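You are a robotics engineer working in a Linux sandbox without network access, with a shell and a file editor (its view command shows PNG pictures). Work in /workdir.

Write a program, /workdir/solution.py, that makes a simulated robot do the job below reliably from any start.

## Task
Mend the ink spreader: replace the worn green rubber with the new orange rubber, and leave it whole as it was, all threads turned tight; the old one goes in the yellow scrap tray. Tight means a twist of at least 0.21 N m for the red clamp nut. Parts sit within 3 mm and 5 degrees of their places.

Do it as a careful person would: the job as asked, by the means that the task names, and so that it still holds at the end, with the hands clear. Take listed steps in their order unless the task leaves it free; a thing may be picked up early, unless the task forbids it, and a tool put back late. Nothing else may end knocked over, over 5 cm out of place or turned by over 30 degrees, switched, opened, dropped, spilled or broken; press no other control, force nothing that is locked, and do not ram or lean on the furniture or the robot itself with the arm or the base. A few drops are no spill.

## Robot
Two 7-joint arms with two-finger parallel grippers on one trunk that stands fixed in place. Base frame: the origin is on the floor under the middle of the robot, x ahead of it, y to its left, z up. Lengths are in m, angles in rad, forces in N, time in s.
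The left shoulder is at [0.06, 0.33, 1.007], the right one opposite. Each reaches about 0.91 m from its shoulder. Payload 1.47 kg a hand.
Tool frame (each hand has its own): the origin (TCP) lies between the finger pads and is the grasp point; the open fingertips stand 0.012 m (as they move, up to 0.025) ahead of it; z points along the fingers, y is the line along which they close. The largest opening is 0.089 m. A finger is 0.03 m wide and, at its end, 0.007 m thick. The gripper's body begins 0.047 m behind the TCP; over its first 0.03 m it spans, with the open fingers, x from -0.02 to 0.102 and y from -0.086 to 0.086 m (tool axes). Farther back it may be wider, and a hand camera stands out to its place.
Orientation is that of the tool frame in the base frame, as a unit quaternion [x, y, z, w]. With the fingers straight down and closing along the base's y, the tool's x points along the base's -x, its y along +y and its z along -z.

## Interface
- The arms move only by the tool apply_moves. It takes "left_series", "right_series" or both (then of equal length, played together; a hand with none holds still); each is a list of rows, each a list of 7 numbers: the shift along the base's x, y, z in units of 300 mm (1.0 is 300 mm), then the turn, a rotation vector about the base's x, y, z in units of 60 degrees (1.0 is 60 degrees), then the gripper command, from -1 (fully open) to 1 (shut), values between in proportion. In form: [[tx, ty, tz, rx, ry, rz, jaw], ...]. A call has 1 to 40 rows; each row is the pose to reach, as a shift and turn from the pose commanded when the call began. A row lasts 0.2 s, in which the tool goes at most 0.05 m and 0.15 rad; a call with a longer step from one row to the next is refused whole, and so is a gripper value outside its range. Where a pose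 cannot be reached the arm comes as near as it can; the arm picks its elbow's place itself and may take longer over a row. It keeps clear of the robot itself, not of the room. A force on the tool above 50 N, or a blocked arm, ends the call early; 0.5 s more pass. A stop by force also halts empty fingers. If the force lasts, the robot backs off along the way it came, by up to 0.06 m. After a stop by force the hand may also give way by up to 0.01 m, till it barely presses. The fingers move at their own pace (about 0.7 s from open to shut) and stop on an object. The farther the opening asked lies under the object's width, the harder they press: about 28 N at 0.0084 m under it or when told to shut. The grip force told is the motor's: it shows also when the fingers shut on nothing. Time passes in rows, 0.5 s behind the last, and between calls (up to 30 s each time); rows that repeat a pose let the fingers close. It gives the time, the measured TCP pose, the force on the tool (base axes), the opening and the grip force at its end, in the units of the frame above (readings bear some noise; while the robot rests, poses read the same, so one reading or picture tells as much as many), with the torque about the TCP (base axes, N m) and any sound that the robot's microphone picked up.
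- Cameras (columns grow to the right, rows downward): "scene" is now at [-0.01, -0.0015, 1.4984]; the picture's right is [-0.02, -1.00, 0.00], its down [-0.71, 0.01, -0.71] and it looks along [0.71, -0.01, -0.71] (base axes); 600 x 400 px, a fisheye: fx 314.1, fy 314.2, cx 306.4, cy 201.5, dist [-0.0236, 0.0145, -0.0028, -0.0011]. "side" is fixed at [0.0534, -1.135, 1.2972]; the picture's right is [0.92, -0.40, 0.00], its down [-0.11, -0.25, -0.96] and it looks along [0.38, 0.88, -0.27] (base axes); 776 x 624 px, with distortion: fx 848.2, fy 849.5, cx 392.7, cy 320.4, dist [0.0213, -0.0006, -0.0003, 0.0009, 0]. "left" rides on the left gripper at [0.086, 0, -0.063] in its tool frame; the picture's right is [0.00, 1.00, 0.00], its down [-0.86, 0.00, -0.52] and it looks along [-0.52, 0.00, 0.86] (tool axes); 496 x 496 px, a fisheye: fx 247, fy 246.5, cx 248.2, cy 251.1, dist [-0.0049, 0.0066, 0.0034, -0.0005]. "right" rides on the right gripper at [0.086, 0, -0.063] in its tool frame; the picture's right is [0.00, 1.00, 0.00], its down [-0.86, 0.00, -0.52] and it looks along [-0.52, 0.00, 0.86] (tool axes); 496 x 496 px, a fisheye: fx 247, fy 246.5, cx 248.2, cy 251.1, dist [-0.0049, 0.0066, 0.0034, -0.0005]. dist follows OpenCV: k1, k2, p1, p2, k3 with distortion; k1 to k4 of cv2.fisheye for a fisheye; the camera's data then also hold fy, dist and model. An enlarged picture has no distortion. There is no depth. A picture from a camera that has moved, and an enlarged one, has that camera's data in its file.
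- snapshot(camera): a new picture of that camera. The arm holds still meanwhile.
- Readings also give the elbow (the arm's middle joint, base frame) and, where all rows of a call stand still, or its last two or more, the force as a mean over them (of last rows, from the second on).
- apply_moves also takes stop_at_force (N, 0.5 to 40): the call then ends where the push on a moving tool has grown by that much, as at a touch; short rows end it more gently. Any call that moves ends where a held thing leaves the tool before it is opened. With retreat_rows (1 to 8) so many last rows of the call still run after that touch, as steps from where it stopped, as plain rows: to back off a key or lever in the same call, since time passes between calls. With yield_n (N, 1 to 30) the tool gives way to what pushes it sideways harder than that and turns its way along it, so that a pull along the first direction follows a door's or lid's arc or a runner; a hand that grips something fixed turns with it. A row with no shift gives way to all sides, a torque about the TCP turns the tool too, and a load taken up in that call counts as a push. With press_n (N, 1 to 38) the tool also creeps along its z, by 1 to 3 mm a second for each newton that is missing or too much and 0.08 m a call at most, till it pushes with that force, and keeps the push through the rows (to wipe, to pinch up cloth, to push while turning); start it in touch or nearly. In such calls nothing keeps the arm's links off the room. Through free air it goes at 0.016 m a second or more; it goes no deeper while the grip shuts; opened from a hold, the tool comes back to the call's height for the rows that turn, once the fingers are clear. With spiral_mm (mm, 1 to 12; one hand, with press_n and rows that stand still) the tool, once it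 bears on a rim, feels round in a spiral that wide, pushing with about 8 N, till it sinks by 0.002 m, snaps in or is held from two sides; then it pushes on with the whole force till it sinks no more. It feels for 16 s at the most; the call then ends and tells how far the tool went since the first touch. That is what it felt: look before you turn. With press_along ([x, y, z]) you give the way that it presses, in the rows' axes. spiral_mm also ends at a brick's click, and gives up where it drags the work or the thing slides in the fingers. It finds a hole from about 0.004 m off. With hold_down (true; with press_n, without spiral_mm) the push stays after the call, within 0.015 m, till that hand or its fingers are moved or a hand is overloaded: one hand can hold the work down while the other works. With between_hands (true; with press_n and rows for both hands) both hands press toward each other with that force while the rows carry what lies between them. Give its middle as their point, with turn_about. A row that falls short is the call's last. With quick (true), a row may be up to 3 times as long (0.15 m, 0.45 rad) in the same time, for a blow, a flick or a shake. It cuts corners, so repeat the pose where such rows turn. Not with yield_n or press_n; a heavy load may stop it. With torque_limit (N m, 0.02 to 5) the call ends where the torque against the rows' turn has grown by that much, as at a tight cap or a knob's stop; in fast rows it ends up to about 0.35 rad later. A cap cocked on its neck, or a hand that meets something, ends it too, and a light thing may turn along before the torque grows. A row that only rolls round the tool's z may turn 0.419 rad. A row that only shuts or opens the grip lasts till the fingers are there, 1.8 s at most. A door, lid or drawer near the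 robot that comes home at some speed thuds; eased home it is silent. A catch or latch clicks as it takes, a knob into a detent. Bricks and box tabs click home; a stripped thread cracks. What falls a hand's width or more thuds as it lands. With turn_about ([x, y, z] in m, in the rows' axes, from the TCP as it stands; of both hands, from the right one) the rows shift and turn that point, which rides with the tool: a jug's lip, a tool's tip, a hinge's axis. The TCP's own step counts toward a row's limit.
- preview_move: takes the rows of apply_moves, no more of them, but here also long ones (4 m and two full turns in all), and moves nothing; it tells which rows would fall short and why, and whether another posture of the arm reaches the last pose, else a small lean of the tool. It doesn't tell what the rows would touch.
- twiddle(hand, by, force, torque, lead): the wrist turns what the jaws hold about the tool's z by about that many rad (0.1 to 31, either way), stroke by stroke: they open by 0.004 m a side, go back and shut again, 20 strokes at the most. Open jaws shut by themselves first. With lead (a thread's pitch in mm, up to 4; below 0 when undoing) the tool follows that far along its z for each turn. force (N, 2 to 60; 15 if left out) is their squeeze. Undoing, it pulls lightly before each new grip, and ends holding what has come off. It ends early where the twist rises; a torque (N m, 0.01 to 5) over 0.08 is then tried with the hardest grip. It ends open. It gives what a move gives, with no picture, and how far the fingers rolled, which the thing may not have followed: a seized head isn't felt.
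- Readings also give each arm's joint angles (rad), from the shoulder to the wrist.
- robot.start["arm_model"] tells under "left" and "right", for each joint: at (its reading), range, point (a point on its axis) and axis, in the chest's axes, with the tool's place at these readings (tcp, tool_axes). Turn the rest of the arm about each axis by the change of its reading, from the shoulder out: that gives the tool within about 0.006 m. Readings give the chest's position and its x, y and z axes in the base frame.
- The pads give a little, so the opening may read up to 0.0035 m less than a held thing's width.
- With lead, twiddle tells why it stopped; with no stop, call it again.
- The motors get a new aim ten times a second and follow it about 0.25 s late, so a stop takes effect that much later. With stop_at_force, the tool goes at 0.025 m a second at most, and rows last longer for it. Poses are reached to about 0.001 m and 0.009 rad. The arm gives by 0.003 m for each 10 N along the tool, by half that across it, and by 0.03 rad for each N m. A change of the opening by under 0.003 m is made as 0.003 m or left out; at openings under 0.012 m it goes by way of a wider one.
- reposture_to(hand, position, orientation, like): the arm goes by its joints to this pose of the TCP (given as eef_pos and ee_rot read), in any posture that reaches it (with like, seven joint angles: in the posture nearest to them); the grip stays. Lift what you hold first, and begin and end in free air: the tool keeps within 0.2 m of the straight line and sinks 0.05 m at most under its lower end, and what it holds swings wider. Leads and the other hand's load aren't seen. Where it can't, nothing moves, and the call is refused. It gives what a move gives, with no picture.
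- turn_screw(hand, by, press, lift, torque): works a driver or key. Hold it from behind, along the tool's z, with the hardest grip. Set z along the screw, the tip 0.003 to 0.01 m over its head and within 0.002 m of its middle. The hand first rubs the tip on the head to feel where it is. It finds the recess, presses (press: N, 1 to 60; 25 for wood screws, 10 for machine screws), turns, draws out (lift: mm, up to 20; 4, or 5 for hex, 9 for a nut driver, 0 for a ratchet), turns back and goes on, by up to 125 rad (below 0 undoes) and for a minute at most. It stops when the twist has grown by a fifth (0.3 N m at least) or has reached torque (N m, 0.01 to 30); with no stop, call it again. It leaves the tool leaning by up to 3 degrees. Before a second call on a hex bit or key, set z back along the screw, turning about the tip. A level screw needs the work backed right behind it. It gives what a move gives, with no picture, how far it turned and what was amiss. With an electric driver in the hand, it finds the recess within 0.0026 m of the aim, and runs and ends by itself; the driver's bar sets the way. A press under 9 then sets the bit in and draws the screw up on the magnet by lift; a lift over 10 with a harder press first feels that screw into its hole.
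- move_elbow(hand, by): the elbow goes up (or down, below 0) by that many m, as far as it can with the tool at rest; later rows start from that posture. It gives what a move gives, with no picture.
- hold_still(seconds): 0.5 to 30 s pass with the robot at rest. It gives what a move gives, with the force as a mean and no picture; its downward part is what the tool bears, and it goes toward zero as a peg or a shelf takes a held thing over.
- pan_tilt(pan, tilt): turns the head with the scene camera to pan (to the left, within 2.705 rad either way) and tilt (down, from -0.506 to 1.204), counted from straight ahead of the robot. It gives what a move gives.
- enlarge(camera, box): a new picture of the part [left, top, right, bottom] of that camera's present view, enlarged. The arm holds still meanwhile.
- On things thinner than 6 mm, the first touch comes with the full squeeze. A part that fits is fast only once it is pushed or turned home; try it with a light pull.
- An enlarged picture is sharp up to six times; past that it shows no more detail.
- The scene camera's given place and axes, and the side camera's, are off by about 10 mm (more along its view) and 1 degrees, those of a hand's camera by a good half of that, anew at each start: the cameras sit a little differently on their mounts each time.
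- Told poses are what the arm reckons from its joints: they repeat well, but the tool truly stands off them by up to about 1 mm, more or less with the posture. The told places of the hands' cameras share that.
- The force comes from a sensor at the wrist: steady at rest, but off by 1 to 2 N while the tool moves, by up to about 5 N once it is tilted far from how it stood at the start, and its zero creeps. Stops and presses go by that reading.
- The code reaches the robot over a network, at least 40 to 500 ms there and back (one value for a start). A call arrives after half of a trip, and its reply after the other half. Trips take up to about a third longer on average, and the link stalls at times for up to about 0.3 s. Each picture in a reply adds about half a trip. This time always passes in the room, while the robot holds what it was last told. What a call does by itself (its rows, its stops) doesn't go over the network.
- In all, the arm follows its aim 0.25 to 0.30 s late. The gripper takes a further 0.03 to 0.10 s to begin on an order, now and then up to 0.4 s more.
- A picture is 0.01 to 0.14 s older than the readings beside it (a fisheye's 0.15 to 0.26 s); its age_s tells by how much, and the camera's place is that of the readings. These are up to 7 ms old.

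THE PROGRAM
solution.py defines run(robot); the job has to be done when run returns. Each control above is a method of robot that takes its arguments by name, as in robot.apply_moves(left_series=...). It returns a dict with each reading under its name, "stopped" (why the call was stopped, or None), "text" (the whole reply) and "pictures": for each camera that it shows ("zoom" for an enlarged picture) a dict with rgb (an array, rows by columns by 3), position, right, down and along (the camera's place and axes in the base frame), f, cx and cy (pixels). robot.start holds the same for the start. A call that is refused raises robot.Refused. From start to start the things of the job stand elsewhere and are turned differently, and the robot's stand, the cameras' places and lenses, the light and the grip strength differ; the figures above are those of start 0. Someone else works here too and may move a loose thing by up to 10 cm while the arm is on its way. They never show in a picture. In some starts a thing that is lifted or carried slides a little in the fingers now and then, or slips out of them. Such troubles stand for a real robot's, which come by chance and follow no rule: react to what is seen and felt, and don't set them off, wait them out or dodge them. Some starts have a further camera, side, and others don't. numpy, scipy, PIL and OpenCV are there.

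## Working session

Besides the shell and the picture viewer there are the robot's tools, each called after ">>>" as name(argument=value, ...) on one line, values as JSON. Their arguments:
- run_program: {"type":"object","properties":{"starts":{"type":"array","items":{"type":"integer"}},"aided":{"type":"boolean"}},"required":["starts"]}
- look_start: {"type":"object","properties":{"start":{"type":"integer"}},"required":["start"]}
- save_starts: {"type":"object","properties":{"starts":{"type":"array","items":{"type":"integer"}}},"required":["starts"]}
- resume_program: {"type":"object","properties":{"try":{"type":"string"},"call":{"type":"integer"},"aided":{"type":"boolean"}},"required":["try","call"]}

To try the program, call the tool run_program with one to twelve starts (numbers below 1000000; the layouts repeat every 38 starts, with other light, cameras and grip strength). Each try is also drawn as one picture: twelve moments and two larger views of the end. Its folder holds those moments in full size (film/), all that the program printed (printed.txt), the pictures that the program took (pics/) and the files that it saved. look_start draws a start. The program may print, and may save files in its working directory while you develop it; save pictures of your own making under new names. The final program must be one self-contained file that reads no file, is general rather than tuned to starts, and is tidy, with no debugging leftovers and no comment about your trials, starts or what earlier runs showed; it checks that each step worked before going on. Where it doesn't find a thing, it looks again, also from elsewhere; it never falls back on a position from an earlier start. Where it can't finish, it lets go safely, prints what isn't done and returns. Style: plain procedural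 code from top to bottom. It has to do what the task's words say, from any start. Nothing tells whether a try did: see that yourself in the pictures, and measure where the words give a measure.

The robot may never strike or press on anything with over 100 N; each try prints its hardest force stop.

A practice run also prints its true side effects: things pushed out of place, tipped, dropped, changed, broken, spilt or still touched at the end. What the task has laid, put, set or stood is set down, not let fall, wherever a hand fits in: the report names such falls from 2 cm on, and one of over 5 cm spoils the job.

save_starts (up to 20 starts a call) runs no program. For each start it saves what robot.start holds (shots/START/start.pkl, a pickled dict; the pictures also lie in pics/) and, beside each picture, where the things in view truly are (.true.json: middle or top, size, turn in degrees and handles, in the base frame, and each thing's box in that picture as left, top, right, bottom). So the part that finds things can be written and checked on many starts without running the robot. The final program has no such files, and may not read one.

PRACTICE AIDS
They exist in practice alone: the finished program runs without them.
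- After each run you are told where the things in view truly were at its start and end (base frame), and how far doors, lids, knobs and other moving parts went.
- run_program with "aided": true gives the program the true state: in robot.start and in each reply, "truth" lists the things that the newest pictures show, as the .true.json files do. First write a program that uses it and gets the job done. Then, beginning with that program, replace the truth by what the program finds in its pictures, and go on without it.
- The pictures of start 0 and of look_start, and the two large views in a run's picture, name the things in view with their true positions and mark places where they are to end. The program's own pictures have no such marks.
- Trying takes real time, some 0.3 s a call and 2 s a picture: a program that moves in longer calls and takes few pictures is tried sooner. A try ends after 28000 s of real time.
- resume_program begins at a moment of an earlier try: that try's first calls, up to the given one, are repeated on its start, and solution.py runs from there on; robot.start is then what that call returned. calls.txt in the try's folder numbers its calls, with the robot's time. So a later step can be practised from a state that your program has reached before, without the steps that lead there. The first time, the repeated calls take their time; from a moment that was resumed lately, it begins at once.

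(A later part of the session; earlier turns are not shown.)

View /workdir/viz/scenes0.png

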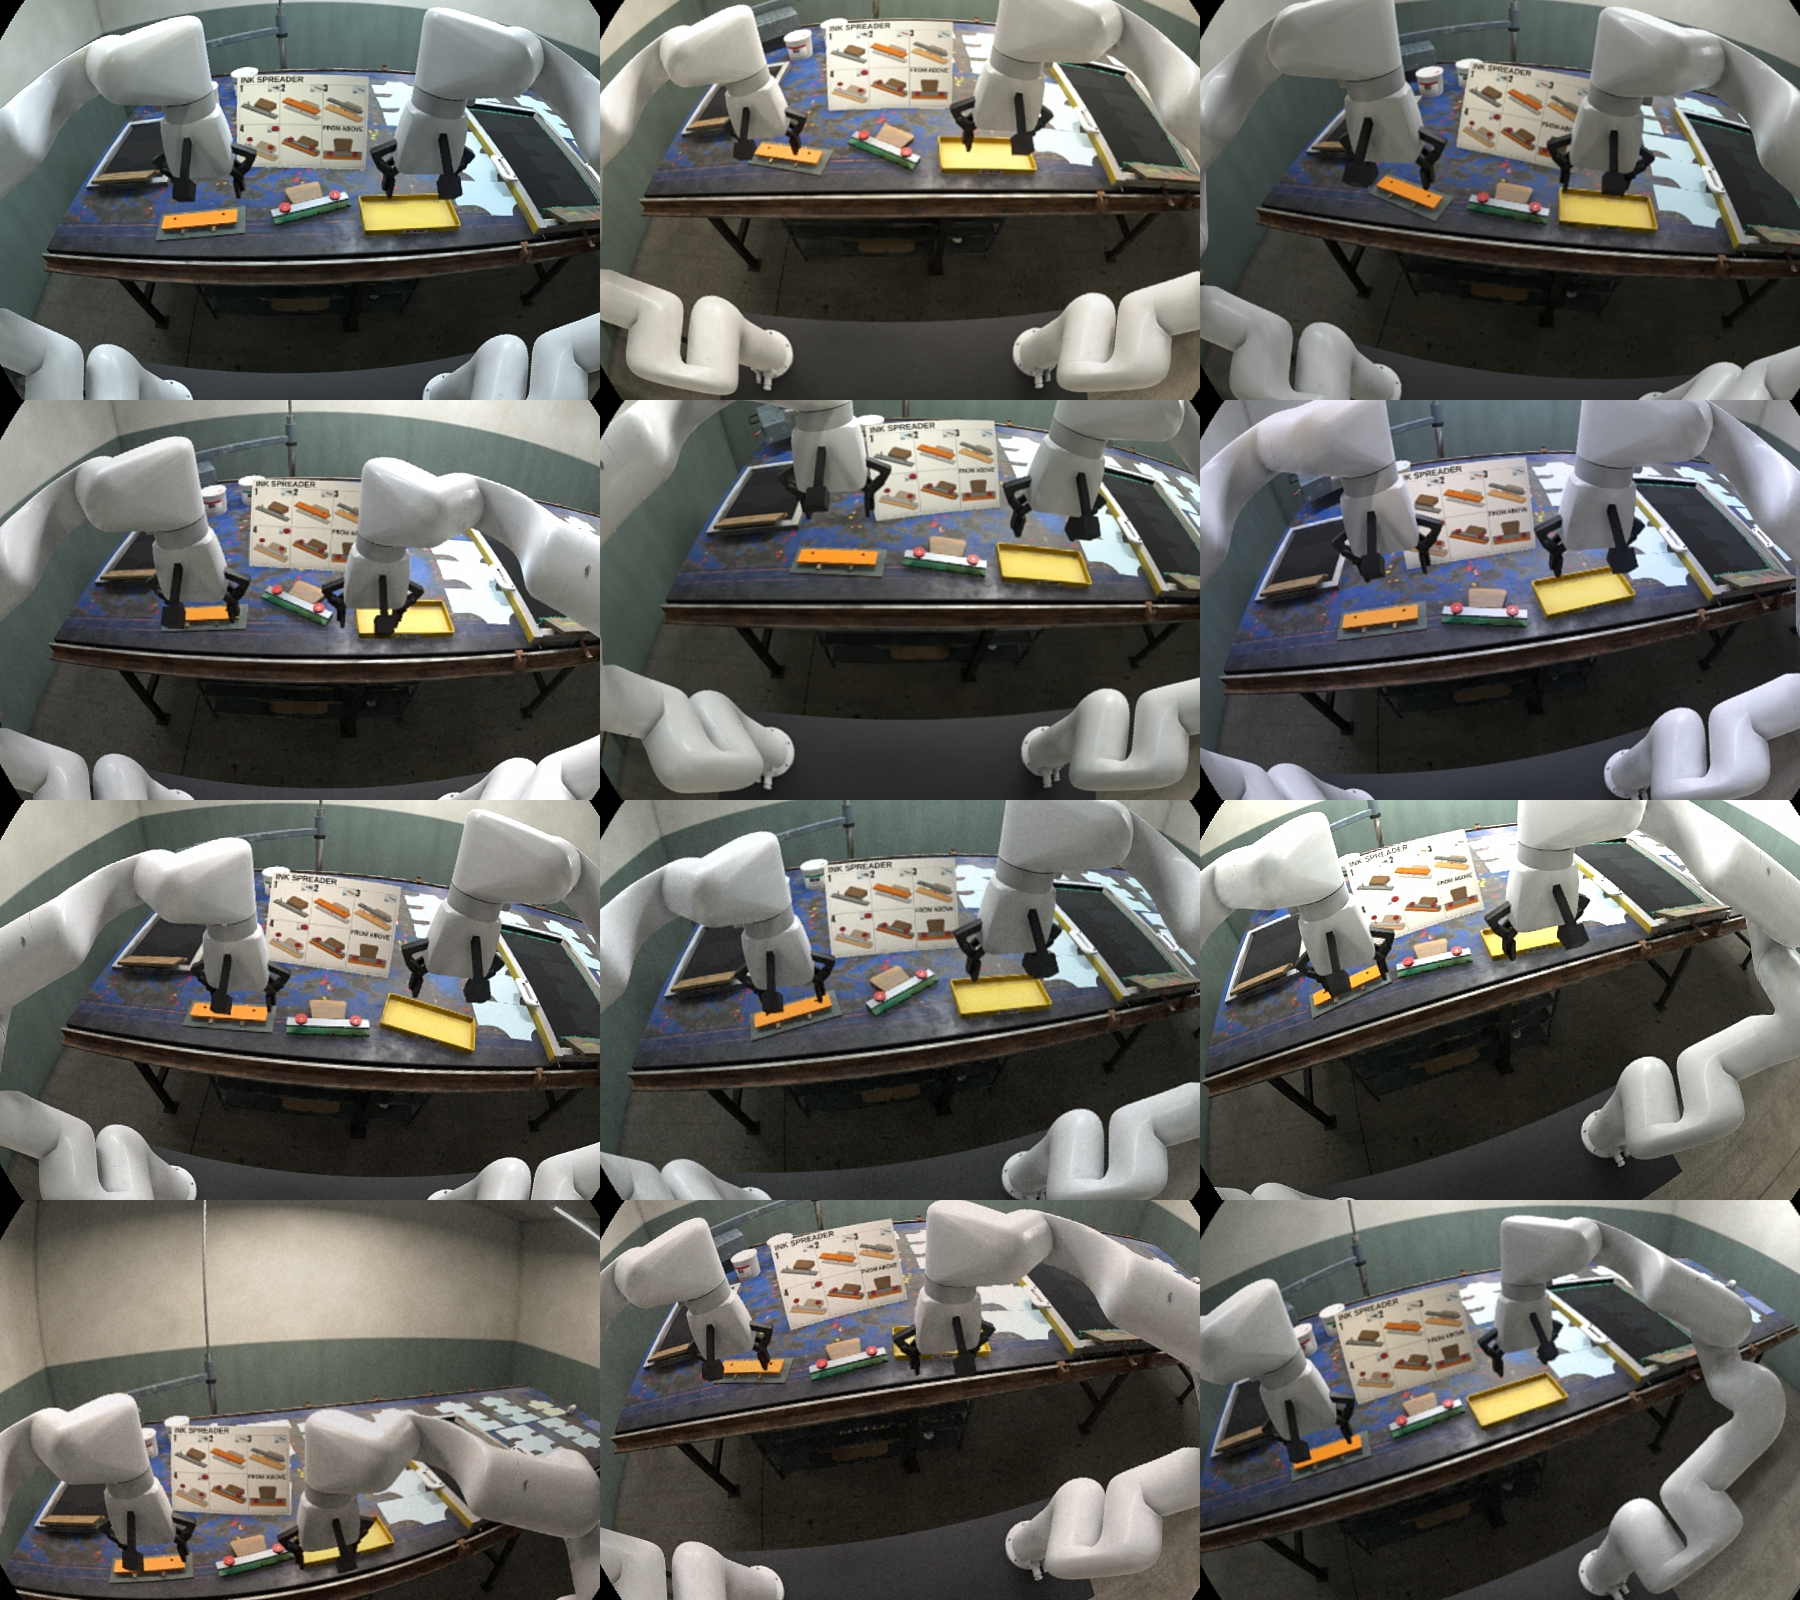

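View /workdir/viz/side0.png

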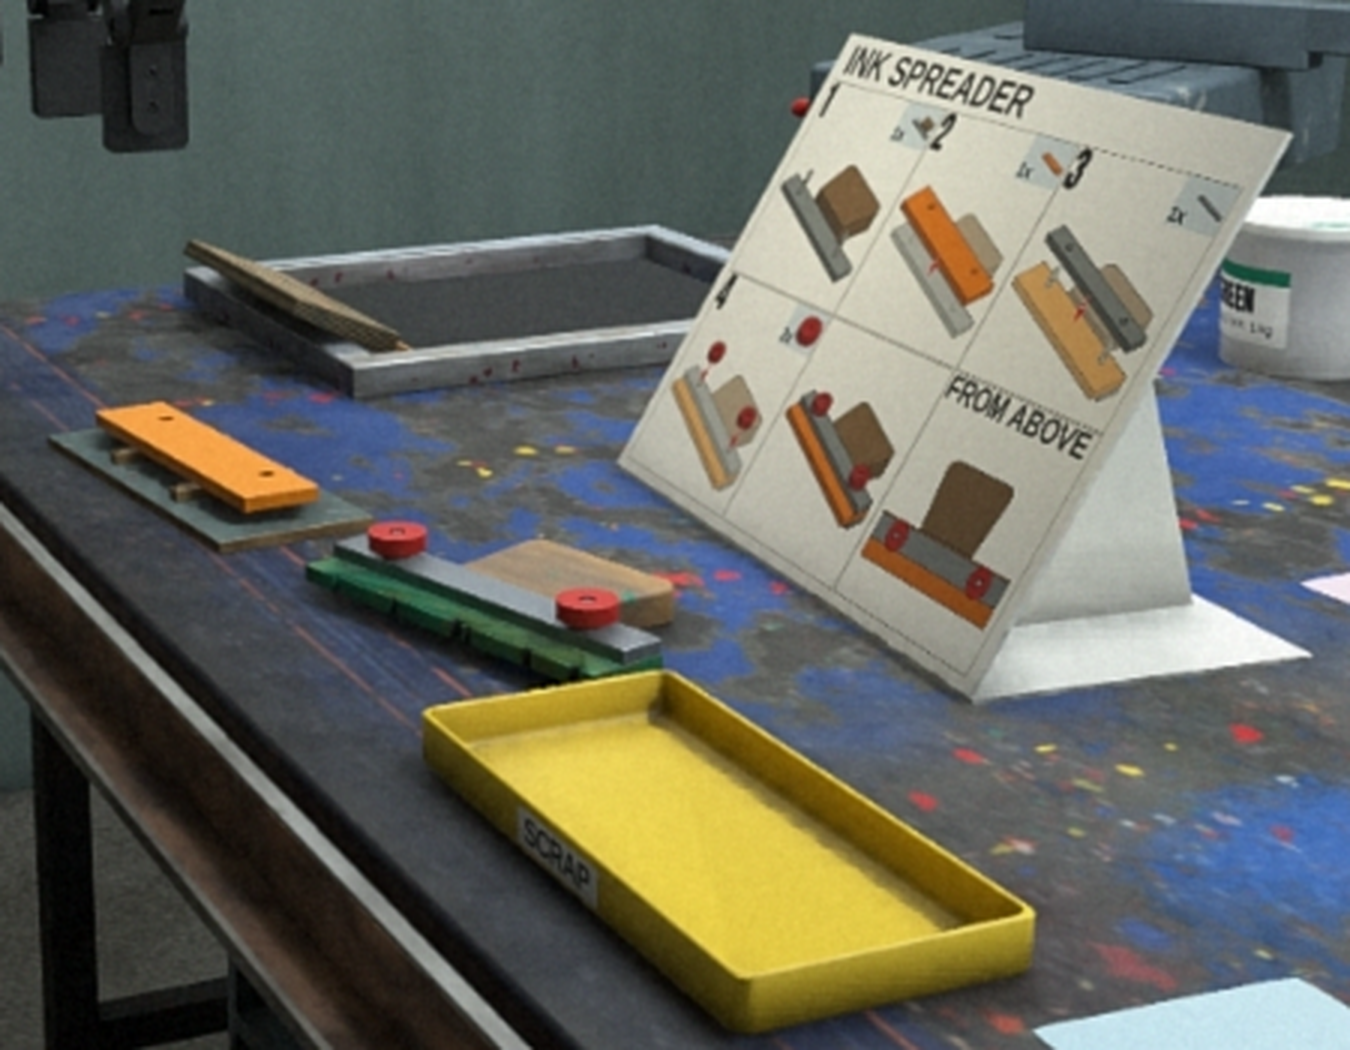

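```bash
cd /workdir; python3 -c "
import pickle,json,numpy as np
for i in range(38):
    s=pickle.load(open(f'shots/{i}/start.pkl','rb'))
    T={}
    for c in ['scene','left','right','side']:
        try:t=json.load(open(f'shots/{i}/pics/000_{c}.true.json'))['things']
        except: continue
        for x in t:
            T.setdefault(x['name'],x)
    def f(n):
        if n not in T: return 'none'
        x=T[n]; return '%.3f %6.3f %5.0f'%(x['centre'][0],x['centre'][1],x['yaw'])
    print(i,'bar',f('clamp bar'),'| new',f('new orange rubber'),'| tray',f('yellow scrap tray'), T['clamp bar']['size'],T['clamp bar']['centre'][2],len(s['pictures']))
"
```

```text
0 bar 0.589 -0.022   -73 | new 0.542  0.289   -84 | tray 0.552 -0.300   -90 [0.22, 0.026, 0.008] 0.871 4
1 bar 0.626  0.047  -121 | new 0.612  0.339  -103 | tray 0.602 -0.250   -90 [0.22, 0.026, 0.008] 0.871 4
2 bar 0.576  0.078   -97 | new 0.594  0.377  -108 | tray 0.602 -0.200   -90 [0.22, 0.026, 0.008] 0.871 4
3 bar 0.658  0.058  -121 | new 0.603  0.332   -85 | tray 0.602 -0.250   -90 [0.22, 0.026, 0.008] 0.871 4
4 bar 0.552 -0.102  -100 | new 0.562  0.191   -94 | tray 0.547 -0.393   -94 [0.22, 0.026, 0.008] 0.871 4
5 bar 0.519 -0.057  -103 | new 0.552  0.229   -90 | tray 0.557 -0.347   -85 [0.22, 0.026, 0.008] 0.871 4
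6 bar 0.533 -0.007   -87 | new 0.542  0.271   -88 | tray 0.570 -0.300  -107 [0.22, 0.026, 0.008] 0.871 4
7 bar 0.600 -0.116   -62 | new 0.565  0.192   -78 | tray 0.540 -0.395   -92 [0.22, 0.026, 0.008] 0.871 4
8 bar 0.663 -0.087   -95 | new 0.667  0.182   -81 | tray none [0.22, 0.026, 0.008] 0.871 4
9 bar 0.589 -0.031   -81 | new 0.591  0.280   -86 | tray 0.602 -0.300   -90 [0.22, 0.026, 0.008] 0.871 4
10 bar 0.627  0.031   -82 | new 0.673  0.334  -103 | tray 0.663 -0.247   -96 [0.22, 0.026, 0.008] 0.871 4
11 bar 0.632 -0.075   -86 | new 0.608  0.238   -89 | tray 0.591 -0.345   -89 [0.22, 0.026, 0.008] 0.871 4
12 bar 0.583 -0.006  -108 | new 0.584  0.286   -95 | tray 0.602 -0.300   -90 [0.22, 0.026, 0.008] 0.871 4
13 bar 0.477  0.055   -90 | new 0.543  0.325   -92 | tray 0.544 -0.245   -97 [0.22, 0.026, 0.008] 0.871 4
14 bar 0.507 -0.098   -89 | new 0.547  0.172   -87 | tray 0.572 -0.394   -94 [0.22, 0.026, 0.008] 0.871 4
15 bar 0.512  0.005  -104 | new 0.495  0.271   -89 | tray 0.518 -0.293   -84 [0.22, 0.026, 0.008] 0.871 4
16 bar 0.645 -0.057  -140 | new 0.660  0.235   -80 | tray 0.652 -0.350   -90 [0.22, 0.026, 0.008] 0.871 4
17 bar 0.603  0.029   -97 | new 0.634  0.325   -99 | tray 0.652 -0.250   -90 [0.22, 0.026, 0.008] 0.871 4
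18 bar 0.490  0.002   -82 | new 0.510  0.287  -103 | tray 0.481 -0.280   -89 [0.22, 0.026, 0.008] 0.871 4
19 bar 0.579  0.035   -72 | new 0.622  0.340   -82 | tray 0.609 -0.237   -91 [0.22, 0.026, 0.008] 0.871 4
20 bar 0.617  0.090   -80 | new 0.590  0.373  -100 | tray 0.603 -0.190   -84 [0.22, 0.026, 0.008] 0.871 4
21 bar 0.673 -0.072   -58 | new 0.662  0.230   -95 | tray 0.660 -0.341   -90 [0.22, 0.026, 0.008] 0.871 4
22 bar 0.485 -0.081   -92 | new 0.546  0.242   -96 | tray 0.552 -0.350   -90 [0.22, 0.026, 0.008] 0.871 4
23 bar 0.669  0.057  -113 | new 0.662  0.323   -99 | tray 0.656 -0.241   -86 [0.22, 0.026, 0.008] 0.871 4
24 bar 0.690  0.095   -97 | new 0.643  0.372   -93 | tray 0.631 -0.186   -88 [0.22, 0.026, 0.008] 0.871 4
25 bar 0.501  0.075   -93 | new 0.533  0.378  -105 | tray 0.567 -0.198   -86 [0.22, 0.026, 0.008] 0.871 4
26 bar 0.588 -0.051  -107 | new 0.593  0.231   -97 | tray 0.603 -0.343   -84 [0.22, 0.026, 0.008] 0.871 4
27 bar 0.634  0.003   -88 | new 0.655  0.272   -94 | tray 0.667 -0.285   -90 [0.22, 0.026, 0.008] 0.871 4
28 bar 0.604 -0.010   -74 | new 0.616  0.274   -99 | tray 0.599 -0.301   -87 [0.22, 0.026, 0.008] 0.871 4
29 bar 0.423  0.057   -86 | new 0.517  0.331   -90 | tray 0.487 -0.240   -98 [0.22, 0.026, 0.008] 0.871 4
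30 bar 0.495 -0.019   -82 | new 0.537  0.284   -85 | tray 0.570 -0.295   -90 [0.22, 0.026, 0.008] 0.871 4
31 bar 0.558 -0.015   -67 | new 0.533  0.279   -87 | tray 0.539 -0.295   -94 [0.22, 0.026, 0.008] 0.871 4
32 bar 0.592 -0.079   -92 | new 0.669  0.218   -88 | tray none [0.22, 0.026, 0.008] 0.871 4
33 bar 0.491  0.099   -95 | new 0.547  0.376   -86 | tray 0.558 -0.195   -88 [0.22, 0.026, 0.008] 0.871 4
34 bar 0.524 -0.022   -50 | new 0.504  0.280   -84 | tray 0.503 -0.288   -94 [0.22, 0.026, 0.008] 0.871 4
35 bar 0.605 -0.041  -110 | new 0.572  0.233   -86 | tray 0.568 -0.350   -77 [0.22, 0.026, 0.008] 0.871 4
36 bar 0.556 -0.030   -71 | new 0.554  0.281   -94 | tray 0.552 -0.300   -90 [0.22, 0.026, 0.008] 0.871 4
37 bar 0.540  0.010  -119 | new 0.535  0.290   -97 | tray 0.570 -0.286   -89 [0.22, 0.026, 0.008] 0.871 4
```

```bash
cd /workdir; cat > solution.py <<'EOF'
import numpy as np, json
from scipy.spatial.transform import Rotation as Rot

def down(yaw, pitch=0.0):
    return Rot.from_euler('z', yaw) * Rot.from_euler('y', pitch) * Rot.from_quat([0, 1, 0, 0])

def run(robot):
    st = robot.start
    print(json.dumps(st['truth']))
    cur = {h: [np.array(st[h+'_eef_pos']), Rot.from_quat(st[h+'_ee_rot'])] for h in ('left', 'right')}
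    def move(h, p, R, jaw=-1, **kw):
        p0, R0 = cur[h]
        d = np.array(p) - p0
        rv = (R * R0.inv()).as_rotvec()
        n = int(max(1, np.ceil(np.linalg.norm(d)/0.045), np.ceil(np.linalg.norm(rv)/0.14)))
        rows = [[*(d*(i+1)/n/0.3), *(rv*(i+1)/n/(np.pi/3)), jaw] for i in range(n)]
        r = robot.apply_moves(**{h+'_series': [[float(x) for x in w] for w in rows]}, **kw)
        cur[h] = [np.array(p), R]
        print(r['text']); print(list(r.keys()), list(r['pictures']))
        return r
    T = st['truth']
    if isinstance(T, dict): T = T['things']
    bar = [t for t in T if t['name'] == 'clamp bar'][0]
    new = [t for t in T if t['name'] == 'new orange rubber'][0]
    c = np.array(bar['centre']); yaw = np.radians(bar['yaw'] + 90)
    r = robot.enlarge(camera='scene', box=[230, 70, 380, 170])
    print(r['text']); print({k:(v if k!='rgb' else v.shape) for k,v in r['pictures']['zoom'].items()})
    move('left', np.array(new['centre']) + [0, 0, 0.10], down(np.radians(new['yaw'] + 90)))
    move('right', c + [0, 0, 0.10], down(yaw))
    r = robot.snapshot(camera='right')
    print(r['text'])
    r = robot.snapshot(camera='left')
    r = robot.enlarge(camera='right', box=[100, 150, 400, 350])
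    print(r['text']); print({k:(v if k!='rgb' else v.shape) for k,v in r['pictures']['zoom'].items()})
    r = robot.enlarge(camera='right', box=[130, 200, 230, 300])
    print({k:(v if k!='rgb' else v.shape) for k,v in r['pictures']['zoom'].items()})
    r = robot.enlarge(camera='left', box=[100, 150, 400, 350])
    r = robot.enlarge(camera='side', box=[370, 330, 500, 410])
    r = robot.enlarge(camera='side', box=[280, 290, 400, 360])
EOF
```

```text
(no output)
```

>>> run_program(starts=[0], aided=true)

```text
start 0: the program ran to its end; ended at 6 s after 10 calls; force stops 0; side effects: none; picture: runs/003_start0/film.png
truly, at the start (base frame, m): spreader holder middle [0.624, -0.012, 0.868], turned -73.0 degrees; new orange rubber middle [0.542, 0.289, 0.87], turned -84.0 degrees; clamp bar middle [0.589, -0.022, 0.871], turned -73.0 degrees; red clamp nut middle [0.568, 0.047, 0.881], turned -73.0 degrees; red clamp nut middle [0.61, -0.091, 0.881], turned -73.0 degrees; worn green rubber middle [0.58, -0.025, 0.862], turned -73.0 degrees; scrap top [0.552, -0.3, 0.854], turned -90.0 degrees; rubber stock board middle [0.542, 0.289, 0.858], turned -84.0 degrees; yellow scrap tray middle [0.552, -0.3, 0.862], turned -90.0 degrees
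truly, at the end (base frame, m): spreader holder middle [0.624, -0.012, 0.868], turned -73.0 degrees; new orange rubber middle [0.542, 0.289, 0.87], turned -84.0 degrees; clamp bar middle [0.589, -0.022, 0.871], turned -73.0 degrees; red clamp nut middle [0.568, 0.047, 0.881], turned -73.0 degrees; red clamp nut middle [0.61, -0.091, 0.881], turned -73.0 degrees; worn green rubber middle [0.58, -0.025, 0.862], turned -73.0 degrees; scrap top [0.552, -0.3, 0.854], turned -90.0 degrees; rubber stock board middle [0.542, 0.289, 0.858], turned -84.0 degrees; spreader leaflet middle [0.868, -0.004, 0.983], turned -95.0 degrees; yellow scrap tray middle [0.552, -0.3, 0.862], turned -90.0 degrees; small squeegee middle [0.737, 0.62, 0.884], turned -90.0 degrees
.934, -0.241, 1.73, -2.391]
right_elbow: [0.0351, -0.449, 1.2792]
left joints allow a turn about the tool's z of: [0.0, -6.283]
chest position: [0.0, -0.0001, 1.007]
chest axes: [[1.0, 0.0, 0.0], [0.0, 1.0, 0.0], [0.0, 0.0, 1.0]]
head pan, tilt: [-0.016, 0.785]
['stopped', 'text', 'clock', 'left_eef_pos', 'left_ee_rot', 'left_wrist_force', 'left_torque', 'left_width', 'left_grasp_force', 'left_joint angles', 'left_elbow', 'right_eef_pos', 'right_ee_rot', 'right_wrist_force', 'right_torque', 'right_width', 'right_grasp_force', 'right_joint angles', 'right_elbow', "left joints allow a turn about the tool's z of", 'chest position', 'chest axes', 'head pan, tilt', 'truth', 'pictures'] []
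clock: 5.5
left_eef_pos: [0.5418, 0.2893, 0.9698]
left_ee_rot: [-0.052, 0.999, 0.002, -0.001]
left_wrist_force: [0.2, 0.0, -0.1]
left_torque: [0.0, 0.02, 0.0]
left_width: 0.0888
left_grasp_force: 0.1
left_joint angles: [1.253, 0.127, -1.213, 1.976, 0.129, 1.126, -3.051]
left_elbow: [0.1241, 0.293, 1.2952]
right_eef_pos: [0.5889, -0.0213, 0.9711]
right_ee_rot: [-0.147, 0.989, 0.0, -0.003]
right_wrist_force: [-0.1, 0.1, 0.3]
right_torque: [-0.03, -0.03, 0.0]
right_width: 0.0888
right_grasp_force: 0.1
right_joint angles: [0.881, 0.548, -0.499, 1.344, 0.264, 1.318, -3.058]
right_elbow: [0.2009, -0.1982, 1.233]
right joints allow a turn about the tool's z of: [6.283, 0.0]
chest position: [0.0, -0.0001, 1.007]
chest axes: [[1.0, 0.0, 0.0], [0.0, 1.0, 0.0], [0.0, 0.0, 1.0]]
head pan, tilt: [-0.016, 0.785]
['stopped', 'text', 'clock', 'left_eef_pos', 'left_ee_rot', 'left_wrist_force', 'left_torque', 'left_width', 'left_grasp_force', 'left_joint angles', 'left_elbow', 'right_eef_pos', 'right_ee_rot', 'right_wrist_force', 'right_torque', 'right_width', 'right_grasp_force', 'right_joint angles', 'right_elbow', "right joints allow a turn about the tool's z of", 'chest position', 'chest axes', 'head pan, tilt', 'truth', 'pictures'] []
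taken
1.35 times; it has an f, cx and cy of its own
{'position': array([ 0.5082, -0.0467,  1.0363]), 'right': array([-0.2904,  0.9569,  0.001 ]), 'down': array([0.8215, 0.2487, 0.5132]), 'along': array([ 0.4908,  0.1498, -0.8583]), 'f': 332.4, 'cx': 243.9, 'cy': 249.9, 'age_s': 0.181, 'rgb': (496, 496, 3)}
{'position': array([ 0.5082, -0.0467,  1.0363]), 'right': array([-0.2904,  0.9569,  0.001 ]), 'down': array([0.8215, 0.2487, 0.5132]), 'along': array([ 0.4908,  0.1499, -0.8583]), 'f': 1092.2, 'cx': 576.2, 'cy': 253.3, 'age_s': 0.191, 'rgb': (496, 496, 3)}
```

```bash
cd /workdir; ls runs/003_start0 runs/003_start0/pics runs/003_start0/film; cat runs/003_start0/calls.txt; head -c 5000 runs/003_start0/printed.txt
```

```text
runs/003_start0:
calls.txt
film
film.png
pics
printed.txt
solution.py

runs/003_start0/film:
00_0s.png
01_0s.png
02_0s.png
03_6s.png
04_6s.png
05_6s.png
06_6s.png
07_6s.png
08_6s.png
09_6s.png
10_6s.png
11_6s.png

runs/003_start0/pics:
000_left.json
000_left.png
000_right.json
000_right.png
000_scene.json
000_scene.png
000_side.json
000_side.png
001_zoom.json
001_zoom.png
005_right.json
005_right.png
006_left.json
006_left.png
007_zoom.json
007_zoom.png
008_zoom.json
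008_zoom.png
009_zoom.json
009_zoom.png
010_zoom.json
010_zoom.png
011_zoom.json
011_zoom.png
1 0.1 s enlarge
2 2.5 s apply_moves
3 5.5 s apply_moves
4 5.6 s snapshot
5 5.7 s snapshot
6 5.8 s enlarge
7 5.9 s enlarge
8 6.0 s enlarge
9 6.1 s enlarge
10 6.2 s enlarge
[{"name": "spreader holder", "centre": [0.624, -0.012, 0.868], "size": [0.22, 0.103, 0.037], "yaw": -73.0, "tilt": 0, "foot_top_z": [0.85, 0.887]}, {"name": "new orange rubber", "centre": [0.542, 0.289, 0.87], "size": [0.22, 0.048, 0.009], "yaw": -84.0, "tilt": 0, "foot_top_z": [0.866, 0.875]}, {"name": "clamp bar", "centre": [0.589, -0.022, 0.871], "size": [0.22, 0.026, 0.008], "yaw": -73.0, "tilt": 0, "foot_top_z": [0.867, 0.875]}, {"name": "red clamp nut", "centre": [0.568, 0.047, 0.881], "size": [0.032, 0.032, 0.013], "yaw": -73.0, "tilt": 0, "foot_top_z": [0.875, 0.888]}, {"name": "red clamp nut", "centre": [0.61, -0.091, 0.881], "size": [0.032, 0.032, 0.013], "yaw": -73.0, "tilt": 0, "foot_top_z": [0.875, 0.888]}, {"name": "worn green rubber", "centre": [0.58, -0.025, 0.862], "size": [0.22, 0.048, 0.009], "yaw": -73.0, "tilt": 0, "foot_top_z": [0.858, 0.867]}, {"name": "scrap", "top": [0.552, -0.3, 0.854], "size": [0.272, 0.122], "yaw": -90.0}, {"name": "rubber stock board", "centre": [0.542, 0.289, 0.858], "size": [0.26, 0.1, 0.016], "yaw": -84.0, "tilt": 0, "foot_top_z": [0.85, 0.866]}, {"name": "yellow scrap tray", "centre": [0.552, -0.3, 0.862], "size": [0.28, 0.13, 0.025], "yaw": -90.0, "tilt": 0, "foot_top_z": [0.85, 0.875]}]
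3.66 times; it has an f, cx and cy of its own
{'position': array([-0.01  , -0.0015,  1.4984]), 'right': array([-0.0156, -0.9999,  0.    ]), 'down': array([-0.7072,  0.0111, -0.707 ]), 'along': array([ 0.7069, -0.0111, -0.7072]), 'f': 1150.8, 'cx': 305.8, 'cy': 620.6, 'age_s': 0.177, 'rgb': (600, 600, 3)}
clock: 2.5
left_eef_pos: [0.5419, 0.2903, 0.9696]
left_ee_rot: [-0.052, 0.999, 0.002, -0.001]
left_wrist_force: [0.4, 0.6, -0.5]
left_torque: [-0.07, 0.04, 0.0]
left_width: 0.0888
left_grasp_force: 0.1
left_joint angles: [1.251, 0.131, -1.215, 1.976, 0.131, 1.126, -3.054]
left_elbow: [0.124, 0.292, 1.2949]
right_eef_pos: [0.3422, -0.1887, 1.1607]
right_ee_rot: [0.0, 1.0, 0.001, 0.0]
right_wrist_force: [0.2, 0.2, 0.3]
right_torque: [-0.02, 0.03, 0.0]
right_width: 0.0888
right_grasp_force: 0.1
right_joint angles: [1.176, -0.574, -0.454, 1.934, -0.241, 1.73, -2.391]
right_elbow: [0.0351, -0.449, 1.2792]
left joints allow a turn about the tool's z of: [0.0, -6.283]
chest position: [0.0, -0.0001, 1.007]
chest axes: [[1.0, 0.0, 0.0], [0.0, 1.0, 0.0], [0.0, 0.0, 1.0]]
head pan, tilt: [-0.016, 0.785]
['stopped', 'text', 'clock', 'left_eef_pos', 'left_ee_rot', 'left_wrist_force', 'left_torque', 'left_width', 'left_grasp_force', 'left_joint angles', 'left_elbow', 'right_eef_pos', 'right_ee_rot', 'right_wrist_force', 'right_torque', 'right_width', 'right_grasp_force', 'right_joint angles', 'right_elbow', "left joints allow a turn about the tool's z of", 'chest position', 'chest axes', 'head pan, tilt', 'truth', 'pictures'] []
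clock: 5.5
left_eef_pos: [0.5418, 0.2893, 0.9698]
left_ee_rot: [-0.052, 0.999, 0.002, -0.001]
left_wrist_force: [0.2, 0.0, -0.1]
left_torque: [0.0, 0.02, 0.0]
left_width: 0.0888
left_grasp_force: 0.1
left_joint angles: [1.253, 0.127, -1.213, 1.976, 0.129, 1.126, -3.051]
left_elbow: [0.1241, 0.293, 1.2952]
right_eef_pos: [0.5889, -0.0213, 0.9711]
right_ee_rot: [-0.147, 0.989, 0.0, -0.003]
right_wrist_force: [-0.1, 0.1, 0.3]
right_torque: [-0.03, -0.03, 0.0]
right_width: 0.0888
right_grasp_force: 0.1
right_joint angles: [0.881, 0.548, -0.499, 1.344, 0.264, 1.318, -3.058]
right_elbow: [0.2009, -0.1982, 1.233]
right joints allow a turn about the tool's z of: [6.283, 0.0]
chest position: [0.0, -0.0001, 1.007]
chest axes: [[1.0, 0.0, 0.0], [0.0, 1.0, 0.0], [0.0, 0.0, 1.0]]
head pan, tilt: [-0.016, 0.785]
['stopped', 'text', 'clock', 'left_eef_pos', 'left_ee_rot', 'left_wrist_force', 'left_torque', 'left_width', 'left_grasp_force', 'left_joint angles', 'left_elbow', 'right_eef_pos', 'right_ee_rot', 'right_wrist_force', 'right_torque', 'right_width', 'right_grasp_force', 'right_joint angles', 'right_elbow', "right joints allow a turn about the tool's z of", 'chest position', 'chest axes', 'head pan, tilt', 'truth', 'pictures'] []
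taken
1.35 times; it has an f, cx and cy of its own
{'position': array([ 0.5082, -0.0467,  1.0363]), 'right': array([-0.2904,  0.9569,  0.001 ]), 'down': array([0.8215, 0.2487, 0.5132]), 'along': array([ 0.4908,  0.1498, -0.8583]), 'f': 332.4, 'cx': 243.9, 'cy': 249.9, 'age_s': 0.181, 'rgb': (496, 496, 3)}
{'position': array([ 0.5082, -0.0467,  1.0363]), 'right': array([-0.2904,  0.9569,  0.001 ]), 'down': array([0.8215, 0.2487, 0.5132]), 'along': array([ 0.4908,  0.1499, -0.8583]), 'f': 1092.2, 'cx': 576.2, 'cy': 253.3, 'age_s': 0.191, 'rgb': (496, 496, 3)}
```

```bash
cd /workdir; cat > mont.py <<'EOF'
import sys
from PIL import Image, ImageDraw
def mont(out, files, cols=3, size=None):
    ims=[Image.open(f).convert('RGB') for f in files]
    w=size or max(i.width for i in ims); h=size or max(i.height for i in ims)
    rows=(len(ims)+cols-1)//cols
    W=Image.new('RGB',(w*min(cols,len(ims)),h*rows))
    for k,(i,f) in enumerate(zip(ims,files)):
        if size:
            s=min(w/i.width,h/i.height); i=i.resize((int(i.width*s),int(i.height*s)),Image.LANCZOS)
        ImageDraw.Draw(i).text((3,3),f.split('/')[-1],fill=(255,255,0))
        W.paste(i,((k%cols)*w,(k//cols)*h))
    W.save(out)
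if __name__=='__main__':
    cols=int(sys.argv[2]); size=int(sys.argv[3]) or None
    mont(sys.argv[1],sys.argv[4:],cols,size)
EOF
cd runs/003_start0/pics; python3 ../../../mont.py /workdir/viz/a.png 4 500 001_zoom.png 005_right.png 006_left.png 007_zoom.png 008_zoom.png 009_zoom.png 010_zoom.png 011_zoom.png
```

```text
(no output)
```

View /workdir/viz/a.png

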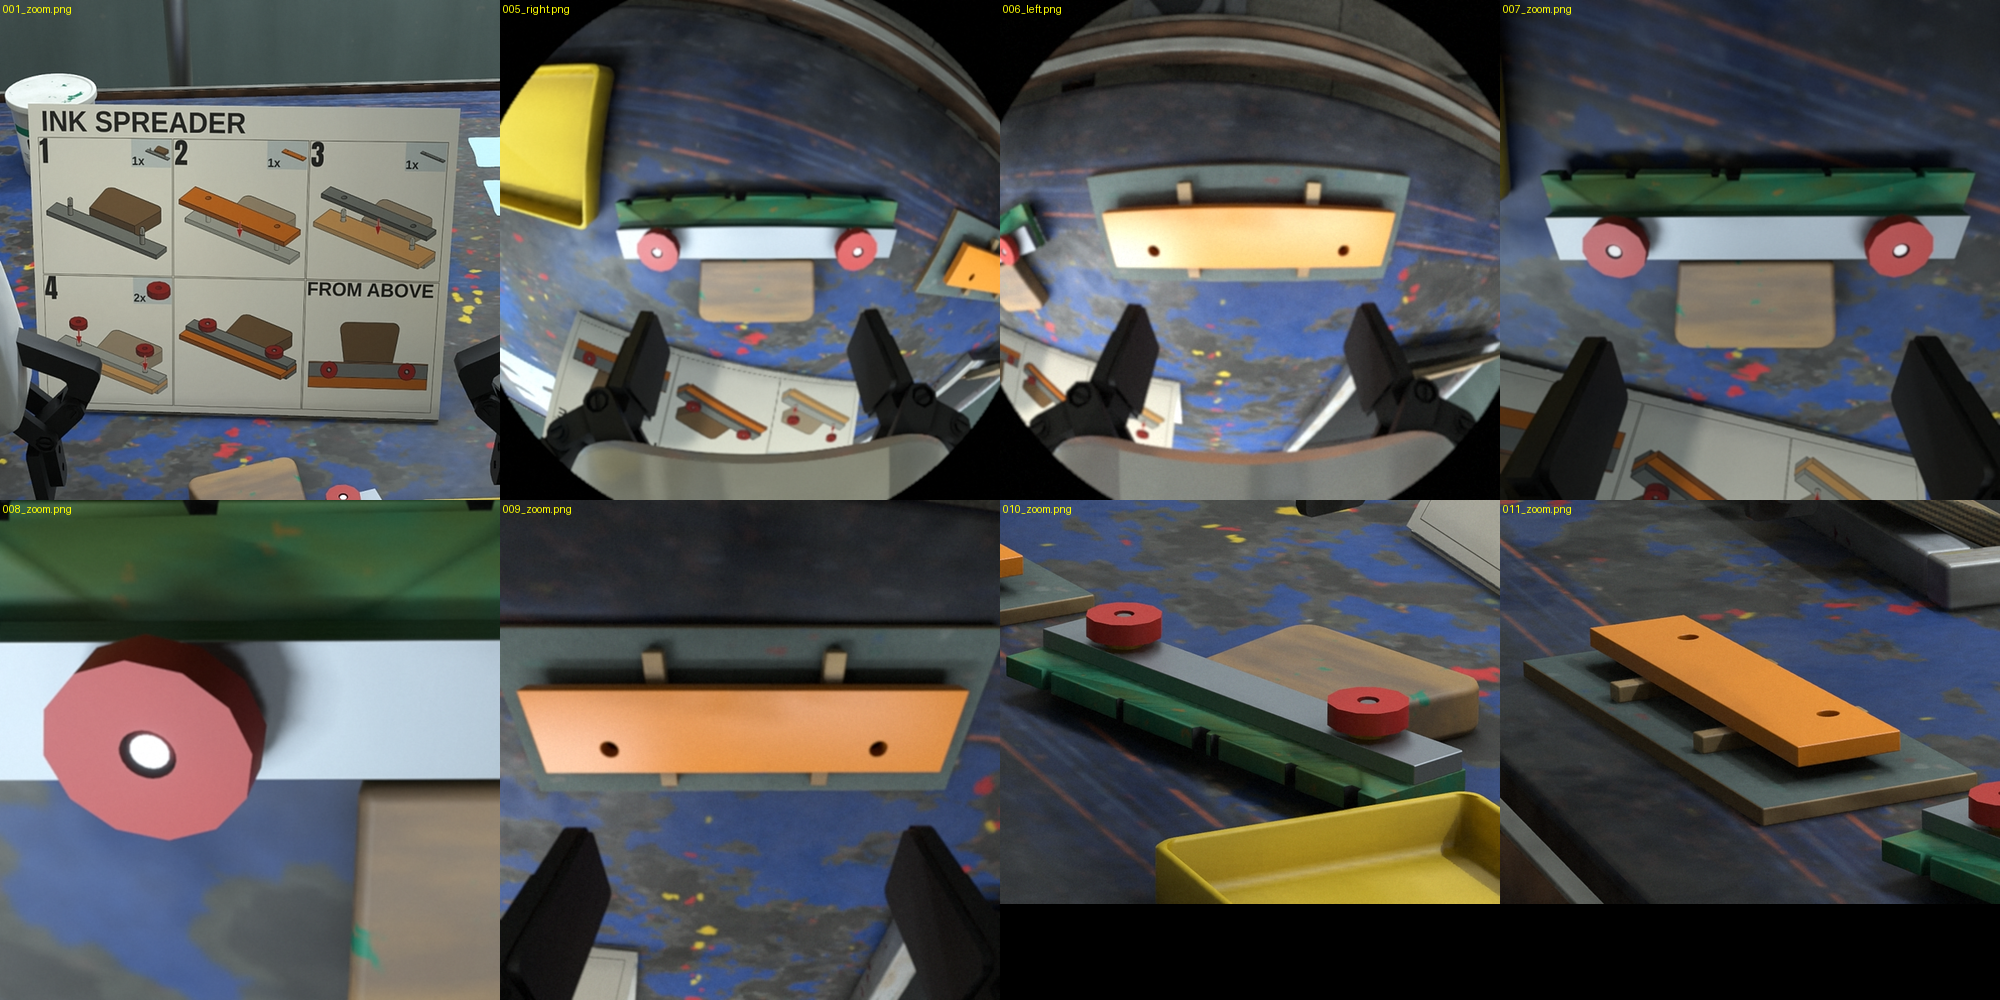

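```bash
cd /workdir; cat > xlib.py <<'EOF'
import numpy as np, json
from scipy.spatial.transform import Rotation as Rot
np.set_printoptions(precision=4, suppress=True, linewidth=200)
S = {}
def down(yaw, pitch=0.0, roll=0.0):
    return Rot.from_euler('z', yaw) * Rot.from_euler('y', pitch) * Rot.from_euler('x', roll) * Rot.from_quat([0, 1, 0, 0])
def jaw(w): return float(np.clip(1 - 2*w/0.0888, -1, 1))
def meas(h): return np.array(S['r'][h+'_eef_pos']), Rot.from_quat(S['r'][h+'_ee_rot'])
def init(robot):
    S['robot'] = robot; S['r'] = robot.start
    for h in ('left','right'):
        S[h] = list(meas(h)) + [jaw(robot.start[h+'_width']) if robot.start[h+'_grasp_force'] < 5 else 1.0]
def yawof(R):
    x = R.as_matrix()[:,0]; return np.degrees(np.arctan2(-x[1], -x[0]))
def show(tag, r, hs):
    S['r'] = r
    for h in hs:
        p,R = meas(h)
        print(f"{tag} {h[0]} t={r['clock']} p={p} yaw={yawof(R):.1f} F={r[h+'_wrist_force']} T={r[h+'_torque']} w={r[h+'_width']} g={r[h+'_grasp_force']} q={r[h+'_joint angles']} stop={r['stopped']}")
    std = ('clock','left_','right_','chest','head','left joints','right joints')
    ex = [l for l in r['text'].split('\n') if not l.startswith(std)]
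    if ex: print('     ', ex)
def rows_for(h, p, R, j, n):
    p0, R0, j0 = S[h]
    d = np.array(p) - p0; rv = (R * R0.inv()).as_rotvec()
    return [[float(x) for x in [*(d*(i+1)/n/0.3), *(rv*(i+1)/n/(np.pi/3)), j]] for i in range(n)]
def moves(tag, tg, step=0.04, hold=0, **kw):
    n = 1; T = {}
    for h,(p,R,j) in tg.items():
        p = S[h][0] if p is None else np.array(p,float); R = S[h][1] if R is None else R; j = S[h][2] if j is None else j
        T[h] = [p,R,j]
        n = int(max(n, np.ceil(np.linalg.norm(p-S[h][0])/step), np.ceil((R*S[h][1].inv()).magnitude()/0.14)))
    a = {}
    for h in T:
        w = rows_for(h, *T[h], n); a[h+'_series'] = w + [w[-1]]*hold
    r = S['robot'].apply_moves(**a, **kw)
    show(tag, r, T)
    for h in T:
        S[h] = T[h]
        if r['stopped'] or 'press_n' in kw: S[h][0] = meas(h)[0]
    return r
def move(tag, h, p=None, R=None, j=None, **kw): return moves(tag, {h:(p,R,j)}, **kw)
def rel(tag, h, d, j=None, **kw): return move(tag, h, S[h][0]+d, None, j, **kw)
def truth(name, r=None):
    return [t for t in (r or S['r'])['truth'] if t['name']==name]
def ptruth():
    for t in S['r']['truth']:
        if 'centre' in t and t['name'] not in ('yellow scrap tray','rubber stock board','small squeegee'): print('       ', t['name'], t['centre'], t['yaw'], t['tilt'], t['foot_top_z'], t['size'] if 'leaf' in t['name'] else '')
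def snap(c):
    r = S['robot'].snapshot(camera=c); S['r'] = r; return r['pictures'][c]
def zoom(c, box):
    r = S['robot'].enlarge(camera=c, box=box); return r['pictures']['zoom']
def twiddle(tag, h, **kw):
    r = S['robot'].twiddle(hand=h, **kw); show(tag, r, [h]); S[h] = list(meas(h)) + [jaw(r[h+'_width']) if r[h+'_grasp_force'] < 5 else 1.0]; return r
EOF
cat > e1.py <<'EOF'
def run(robot):
    init(robot)
    bar = truth('clamp bar')[0]
    c = np.array(bar['centre']); d = np.radians(bar['yaw'] + 90)
    u = np.array([-np.sin(d), np.cos(d), 0]); b = np.array([np.cos(d), np.sin(d), 0]); Z = np.array([0,0,1.])
    h='right'
    move('over', h, [0.70,-0.20,0.95], down(-np.pi/2))
    move('over', h, [0.70,-0.20,0.90])
    for w in (0.0888,0.07,0.06,0.05,0.04,0.03,0.02,0.0):
        move('jaw %.3f'%w, h, [0.70,-0.20,0.885], None, jaw(w) if w else 1, hold=3)
        rel('touch', h, [0,0,-0.035], step=0.002, stop_at_force=3)
        show('still', robot.hold_still(seconds=0.5), [h])
        move('up', h, [0.70,-0.20,0.885])
    move('up', h, [0.70,-0.20,0.95])
    for name,p in (('handle', c+0.05*b), ('bar', c), ('rubber', c-0.027*b)):
        move(name, h, [p[0],p[1],0.93], down(d-np.pi/2))
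        move(name, h, [p[0],p[1],0.91])
        rel('touch', h, [0,0,-0.035], step=0.002, stop_at_force=3)
        show('still', robot.hold_still(seconds=0.5), [h])
        move('up', h, [p[0],p[1],0.93])
    p = c - 0.0725*u
    move('nut', h, [p[0],p[1],0.93], down(d-np.pi/2), jaw(0.05))
    move('nut', h, [p[0],p[1],0.9005], step=0.01)
    snap('right'); snap('side')
    move('grip', h, j=1, hold=3)
    snap('right'); ptruth()
    twiddle('tw', h, by=-3.0, lead=-1.0, torque=0.6, force=30)
    snap('right'); snap('side'); ptruth()
EOF
cat xlib.py e1.py > solution.py
```

```text
(no output)
```

>>> run_program(starts=[0], aided=true)

```text
start 0: the program ran to its end; ended at 96 s after 59 calls; force stops 0; side effects: none; picture: runs/004_start0/film.png
truly, at the start (base frame, m): spreader holder middle [0.624, -0.012, 0.868], turned -73.0 degrees; new orange rubber middle [0.542, 0.289, 0.87], turned -84.0 degrees; clamp bar middle [0.589, -0.022, 0.871], turned -73.0 degrees; red clamp nut middle [0.568, 0.047, 0.881], turned -73.0 degrees; red clamp nut middle [0.61, -0.091, 0.881], turned -73.0 degrees; worn green rubber middle [0.58, -0.025, 0.862], turned -73.0 degrees; scrap top [0.552, -0.3, 0.854], turned -90.0 degrees; rubber stock board middle [0.542, 0.289, 0.858], turned -84.0 degrees; yellow scrap tray middle [0.552, -0.3, 0.862], turned -90.0 degrees
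truly, at the end (base frame, m): spreader holder middle [0.623, -0.012, 0.868], turned -73.0 degrees; new orange rubber middle [0.542, 0.289, 0.87], turned -84.0 degrees; clamp bar middle [0.588, -0.023, 0.871], turned -73.0 degrees; red clamp nut middle [0.568, 0.046, 0.881], turned -73.0 degrees; red clamp nut middle [0.609, -0.092, 0.882], turned 99.0 degrees; worn green rubber middle [0.58, -0.025, 0.862], turned -73.0 degrees; scrap top [0.552, -0.3, 0.854], turned -90.0 degrees; yellow scrap tray middle [0.552, -0.3, 0.862], turned -90.0 degrees; spreader leaflet middle [0.869, -0.004, 0.983], turned -95.0 degrees; rubber stock board middle [0.542, 0.289, 0.858], turned -84.0 degrees
.03, 0.01, 0.01] w=0.0 g=22.2 q=[0.969, 0.511, -0.529, 1.646, 0.288, 1.061, -1.513] stop=stopped in row 11 (right hand): the force on the tool changed by as much as was asked; the commanded pose now lies on the row's line, as far along as the tool got
      ["stopped in row 11 (right hand): the force on the tool changed by as much as was asked; the commanded pose now lies on the row's line, as far along as the tool got"]
still r t=71.7 p=[ 0.5635 -0.0295  0.8918] yaw=-72.9 F=[-0.1, -0.3, 1.1] T=[0.03, 0.02, 0.01] w=0.0 g=22.6 q=[0.97, 0.511, -0.529, 1.646, 0.288, 1.061, -1.513] stop=None
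up r t=72.5 p=[ 0.5631 -0.03    0.9292] yaw=-72.9 F=[-0.4, 0.2, 0.0] T=[-0.04, -0.06, 0.01] w=0.0 g=22.9 q=[0.967, 0.469, -0.532, 1.593, 0.255, 1.147, -1.492] stop=None
nut r t=73.6 p=[ 0.6096 -0.0911  0.9299] yaw=-73.2 F=[0.0, -0.4, 0.4] T=[0.05, -0.01, 0.01] w=0.0496 g=0.0 q=[0.822, 0.52, -0.532, 1.518, 0.278, 1.176, -1.623] stop=None
nut r t=74.8 p=[ 0.6097 -0.0913  0.9   ] yaw=-73.2 F=[0.3, -0.1, 0.2] T=[0.01, 0.04, 0.01] w=0.0496 g=0.0 q=[0.815, 0.546, -0.515, 1.566, 0.29, 1.105, -1.632] stop=None
grip r t=76.8 p=[ 0.6096 -0.0911  0.9005] yaw=-73.2 F=[0.1, -0.1, 0.5] T=[-0.02, 0.0, 0.0] w=0.0321 g=28.0 q=[0.815, 0.545, -0.515, 1.566, 0.29, 1.103, -1.632] stop=None
        spreader holder [0.624, -0.012, 0.868] -73.0 0 [0.85, 0.887] 
        new orange rubber [0.542, 0.289, 0.87] -84.0 0 [0.866, 0.875] 
        clamp bar [0.589, -0.022, 0.871] -73.0 0 [0.867, 0.875] 
        red clamp nut [0.568, 0.047, 0.881] -73.0 0 [0.875, 0.888] 
        red clamp nut [0.61, -0.091, 0.881] -73.0 0 [0.875, 0.888] 
        worn green rubber [0.58, -0.025, 0.862] -73.0 0 [0.858, 0.867] 
        spreader leaflet [0.869, -0.004, 0.983] -95.0 0 [0.85, 1.115] [0.42, 0.193, 0.265]
tw r t=95.6 p=[ 0.6084 -0.0904  0.9015] yaw=-20.5 F=[-0.3, 0.4, 0.2] T=[-0.06, -0.05, 0.01] w=0.0476 g=0.0 q=[0.55, 0.489, -0.171, 1.581, 0.091, 1.072, -2.429] stop=None
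      ['fingers rolled: -3.002', 'strokes: 2']
        spreader holder [0.623, -0.012, 0.868] -73.0 0 [0.85, 0.887] 
        new orange rubber [0.542, 0.289, 0.87] -84.0 0 [0.866, 0.875] 
        clamp bar [0.588, -0.023, 0.871] -73.0 0 [0.867, 0.875] 
        red clamp nut [0.568, 0.046, 0.881] -73.0 0 [0.875, 0.888] 
        red clamp nut [0.609, -0.092, 0.882] 99.0 0 [0.875, 0.888] 
        worn green rubber [0.58, -0.025, 0.862] -73.0 0 [0.858, 0.867] 
        spreader leaflet [0.869, -0.004, 0.983] -95.0 0 [0.85, 1.115] [0.42, 0.193, 0.265]
```

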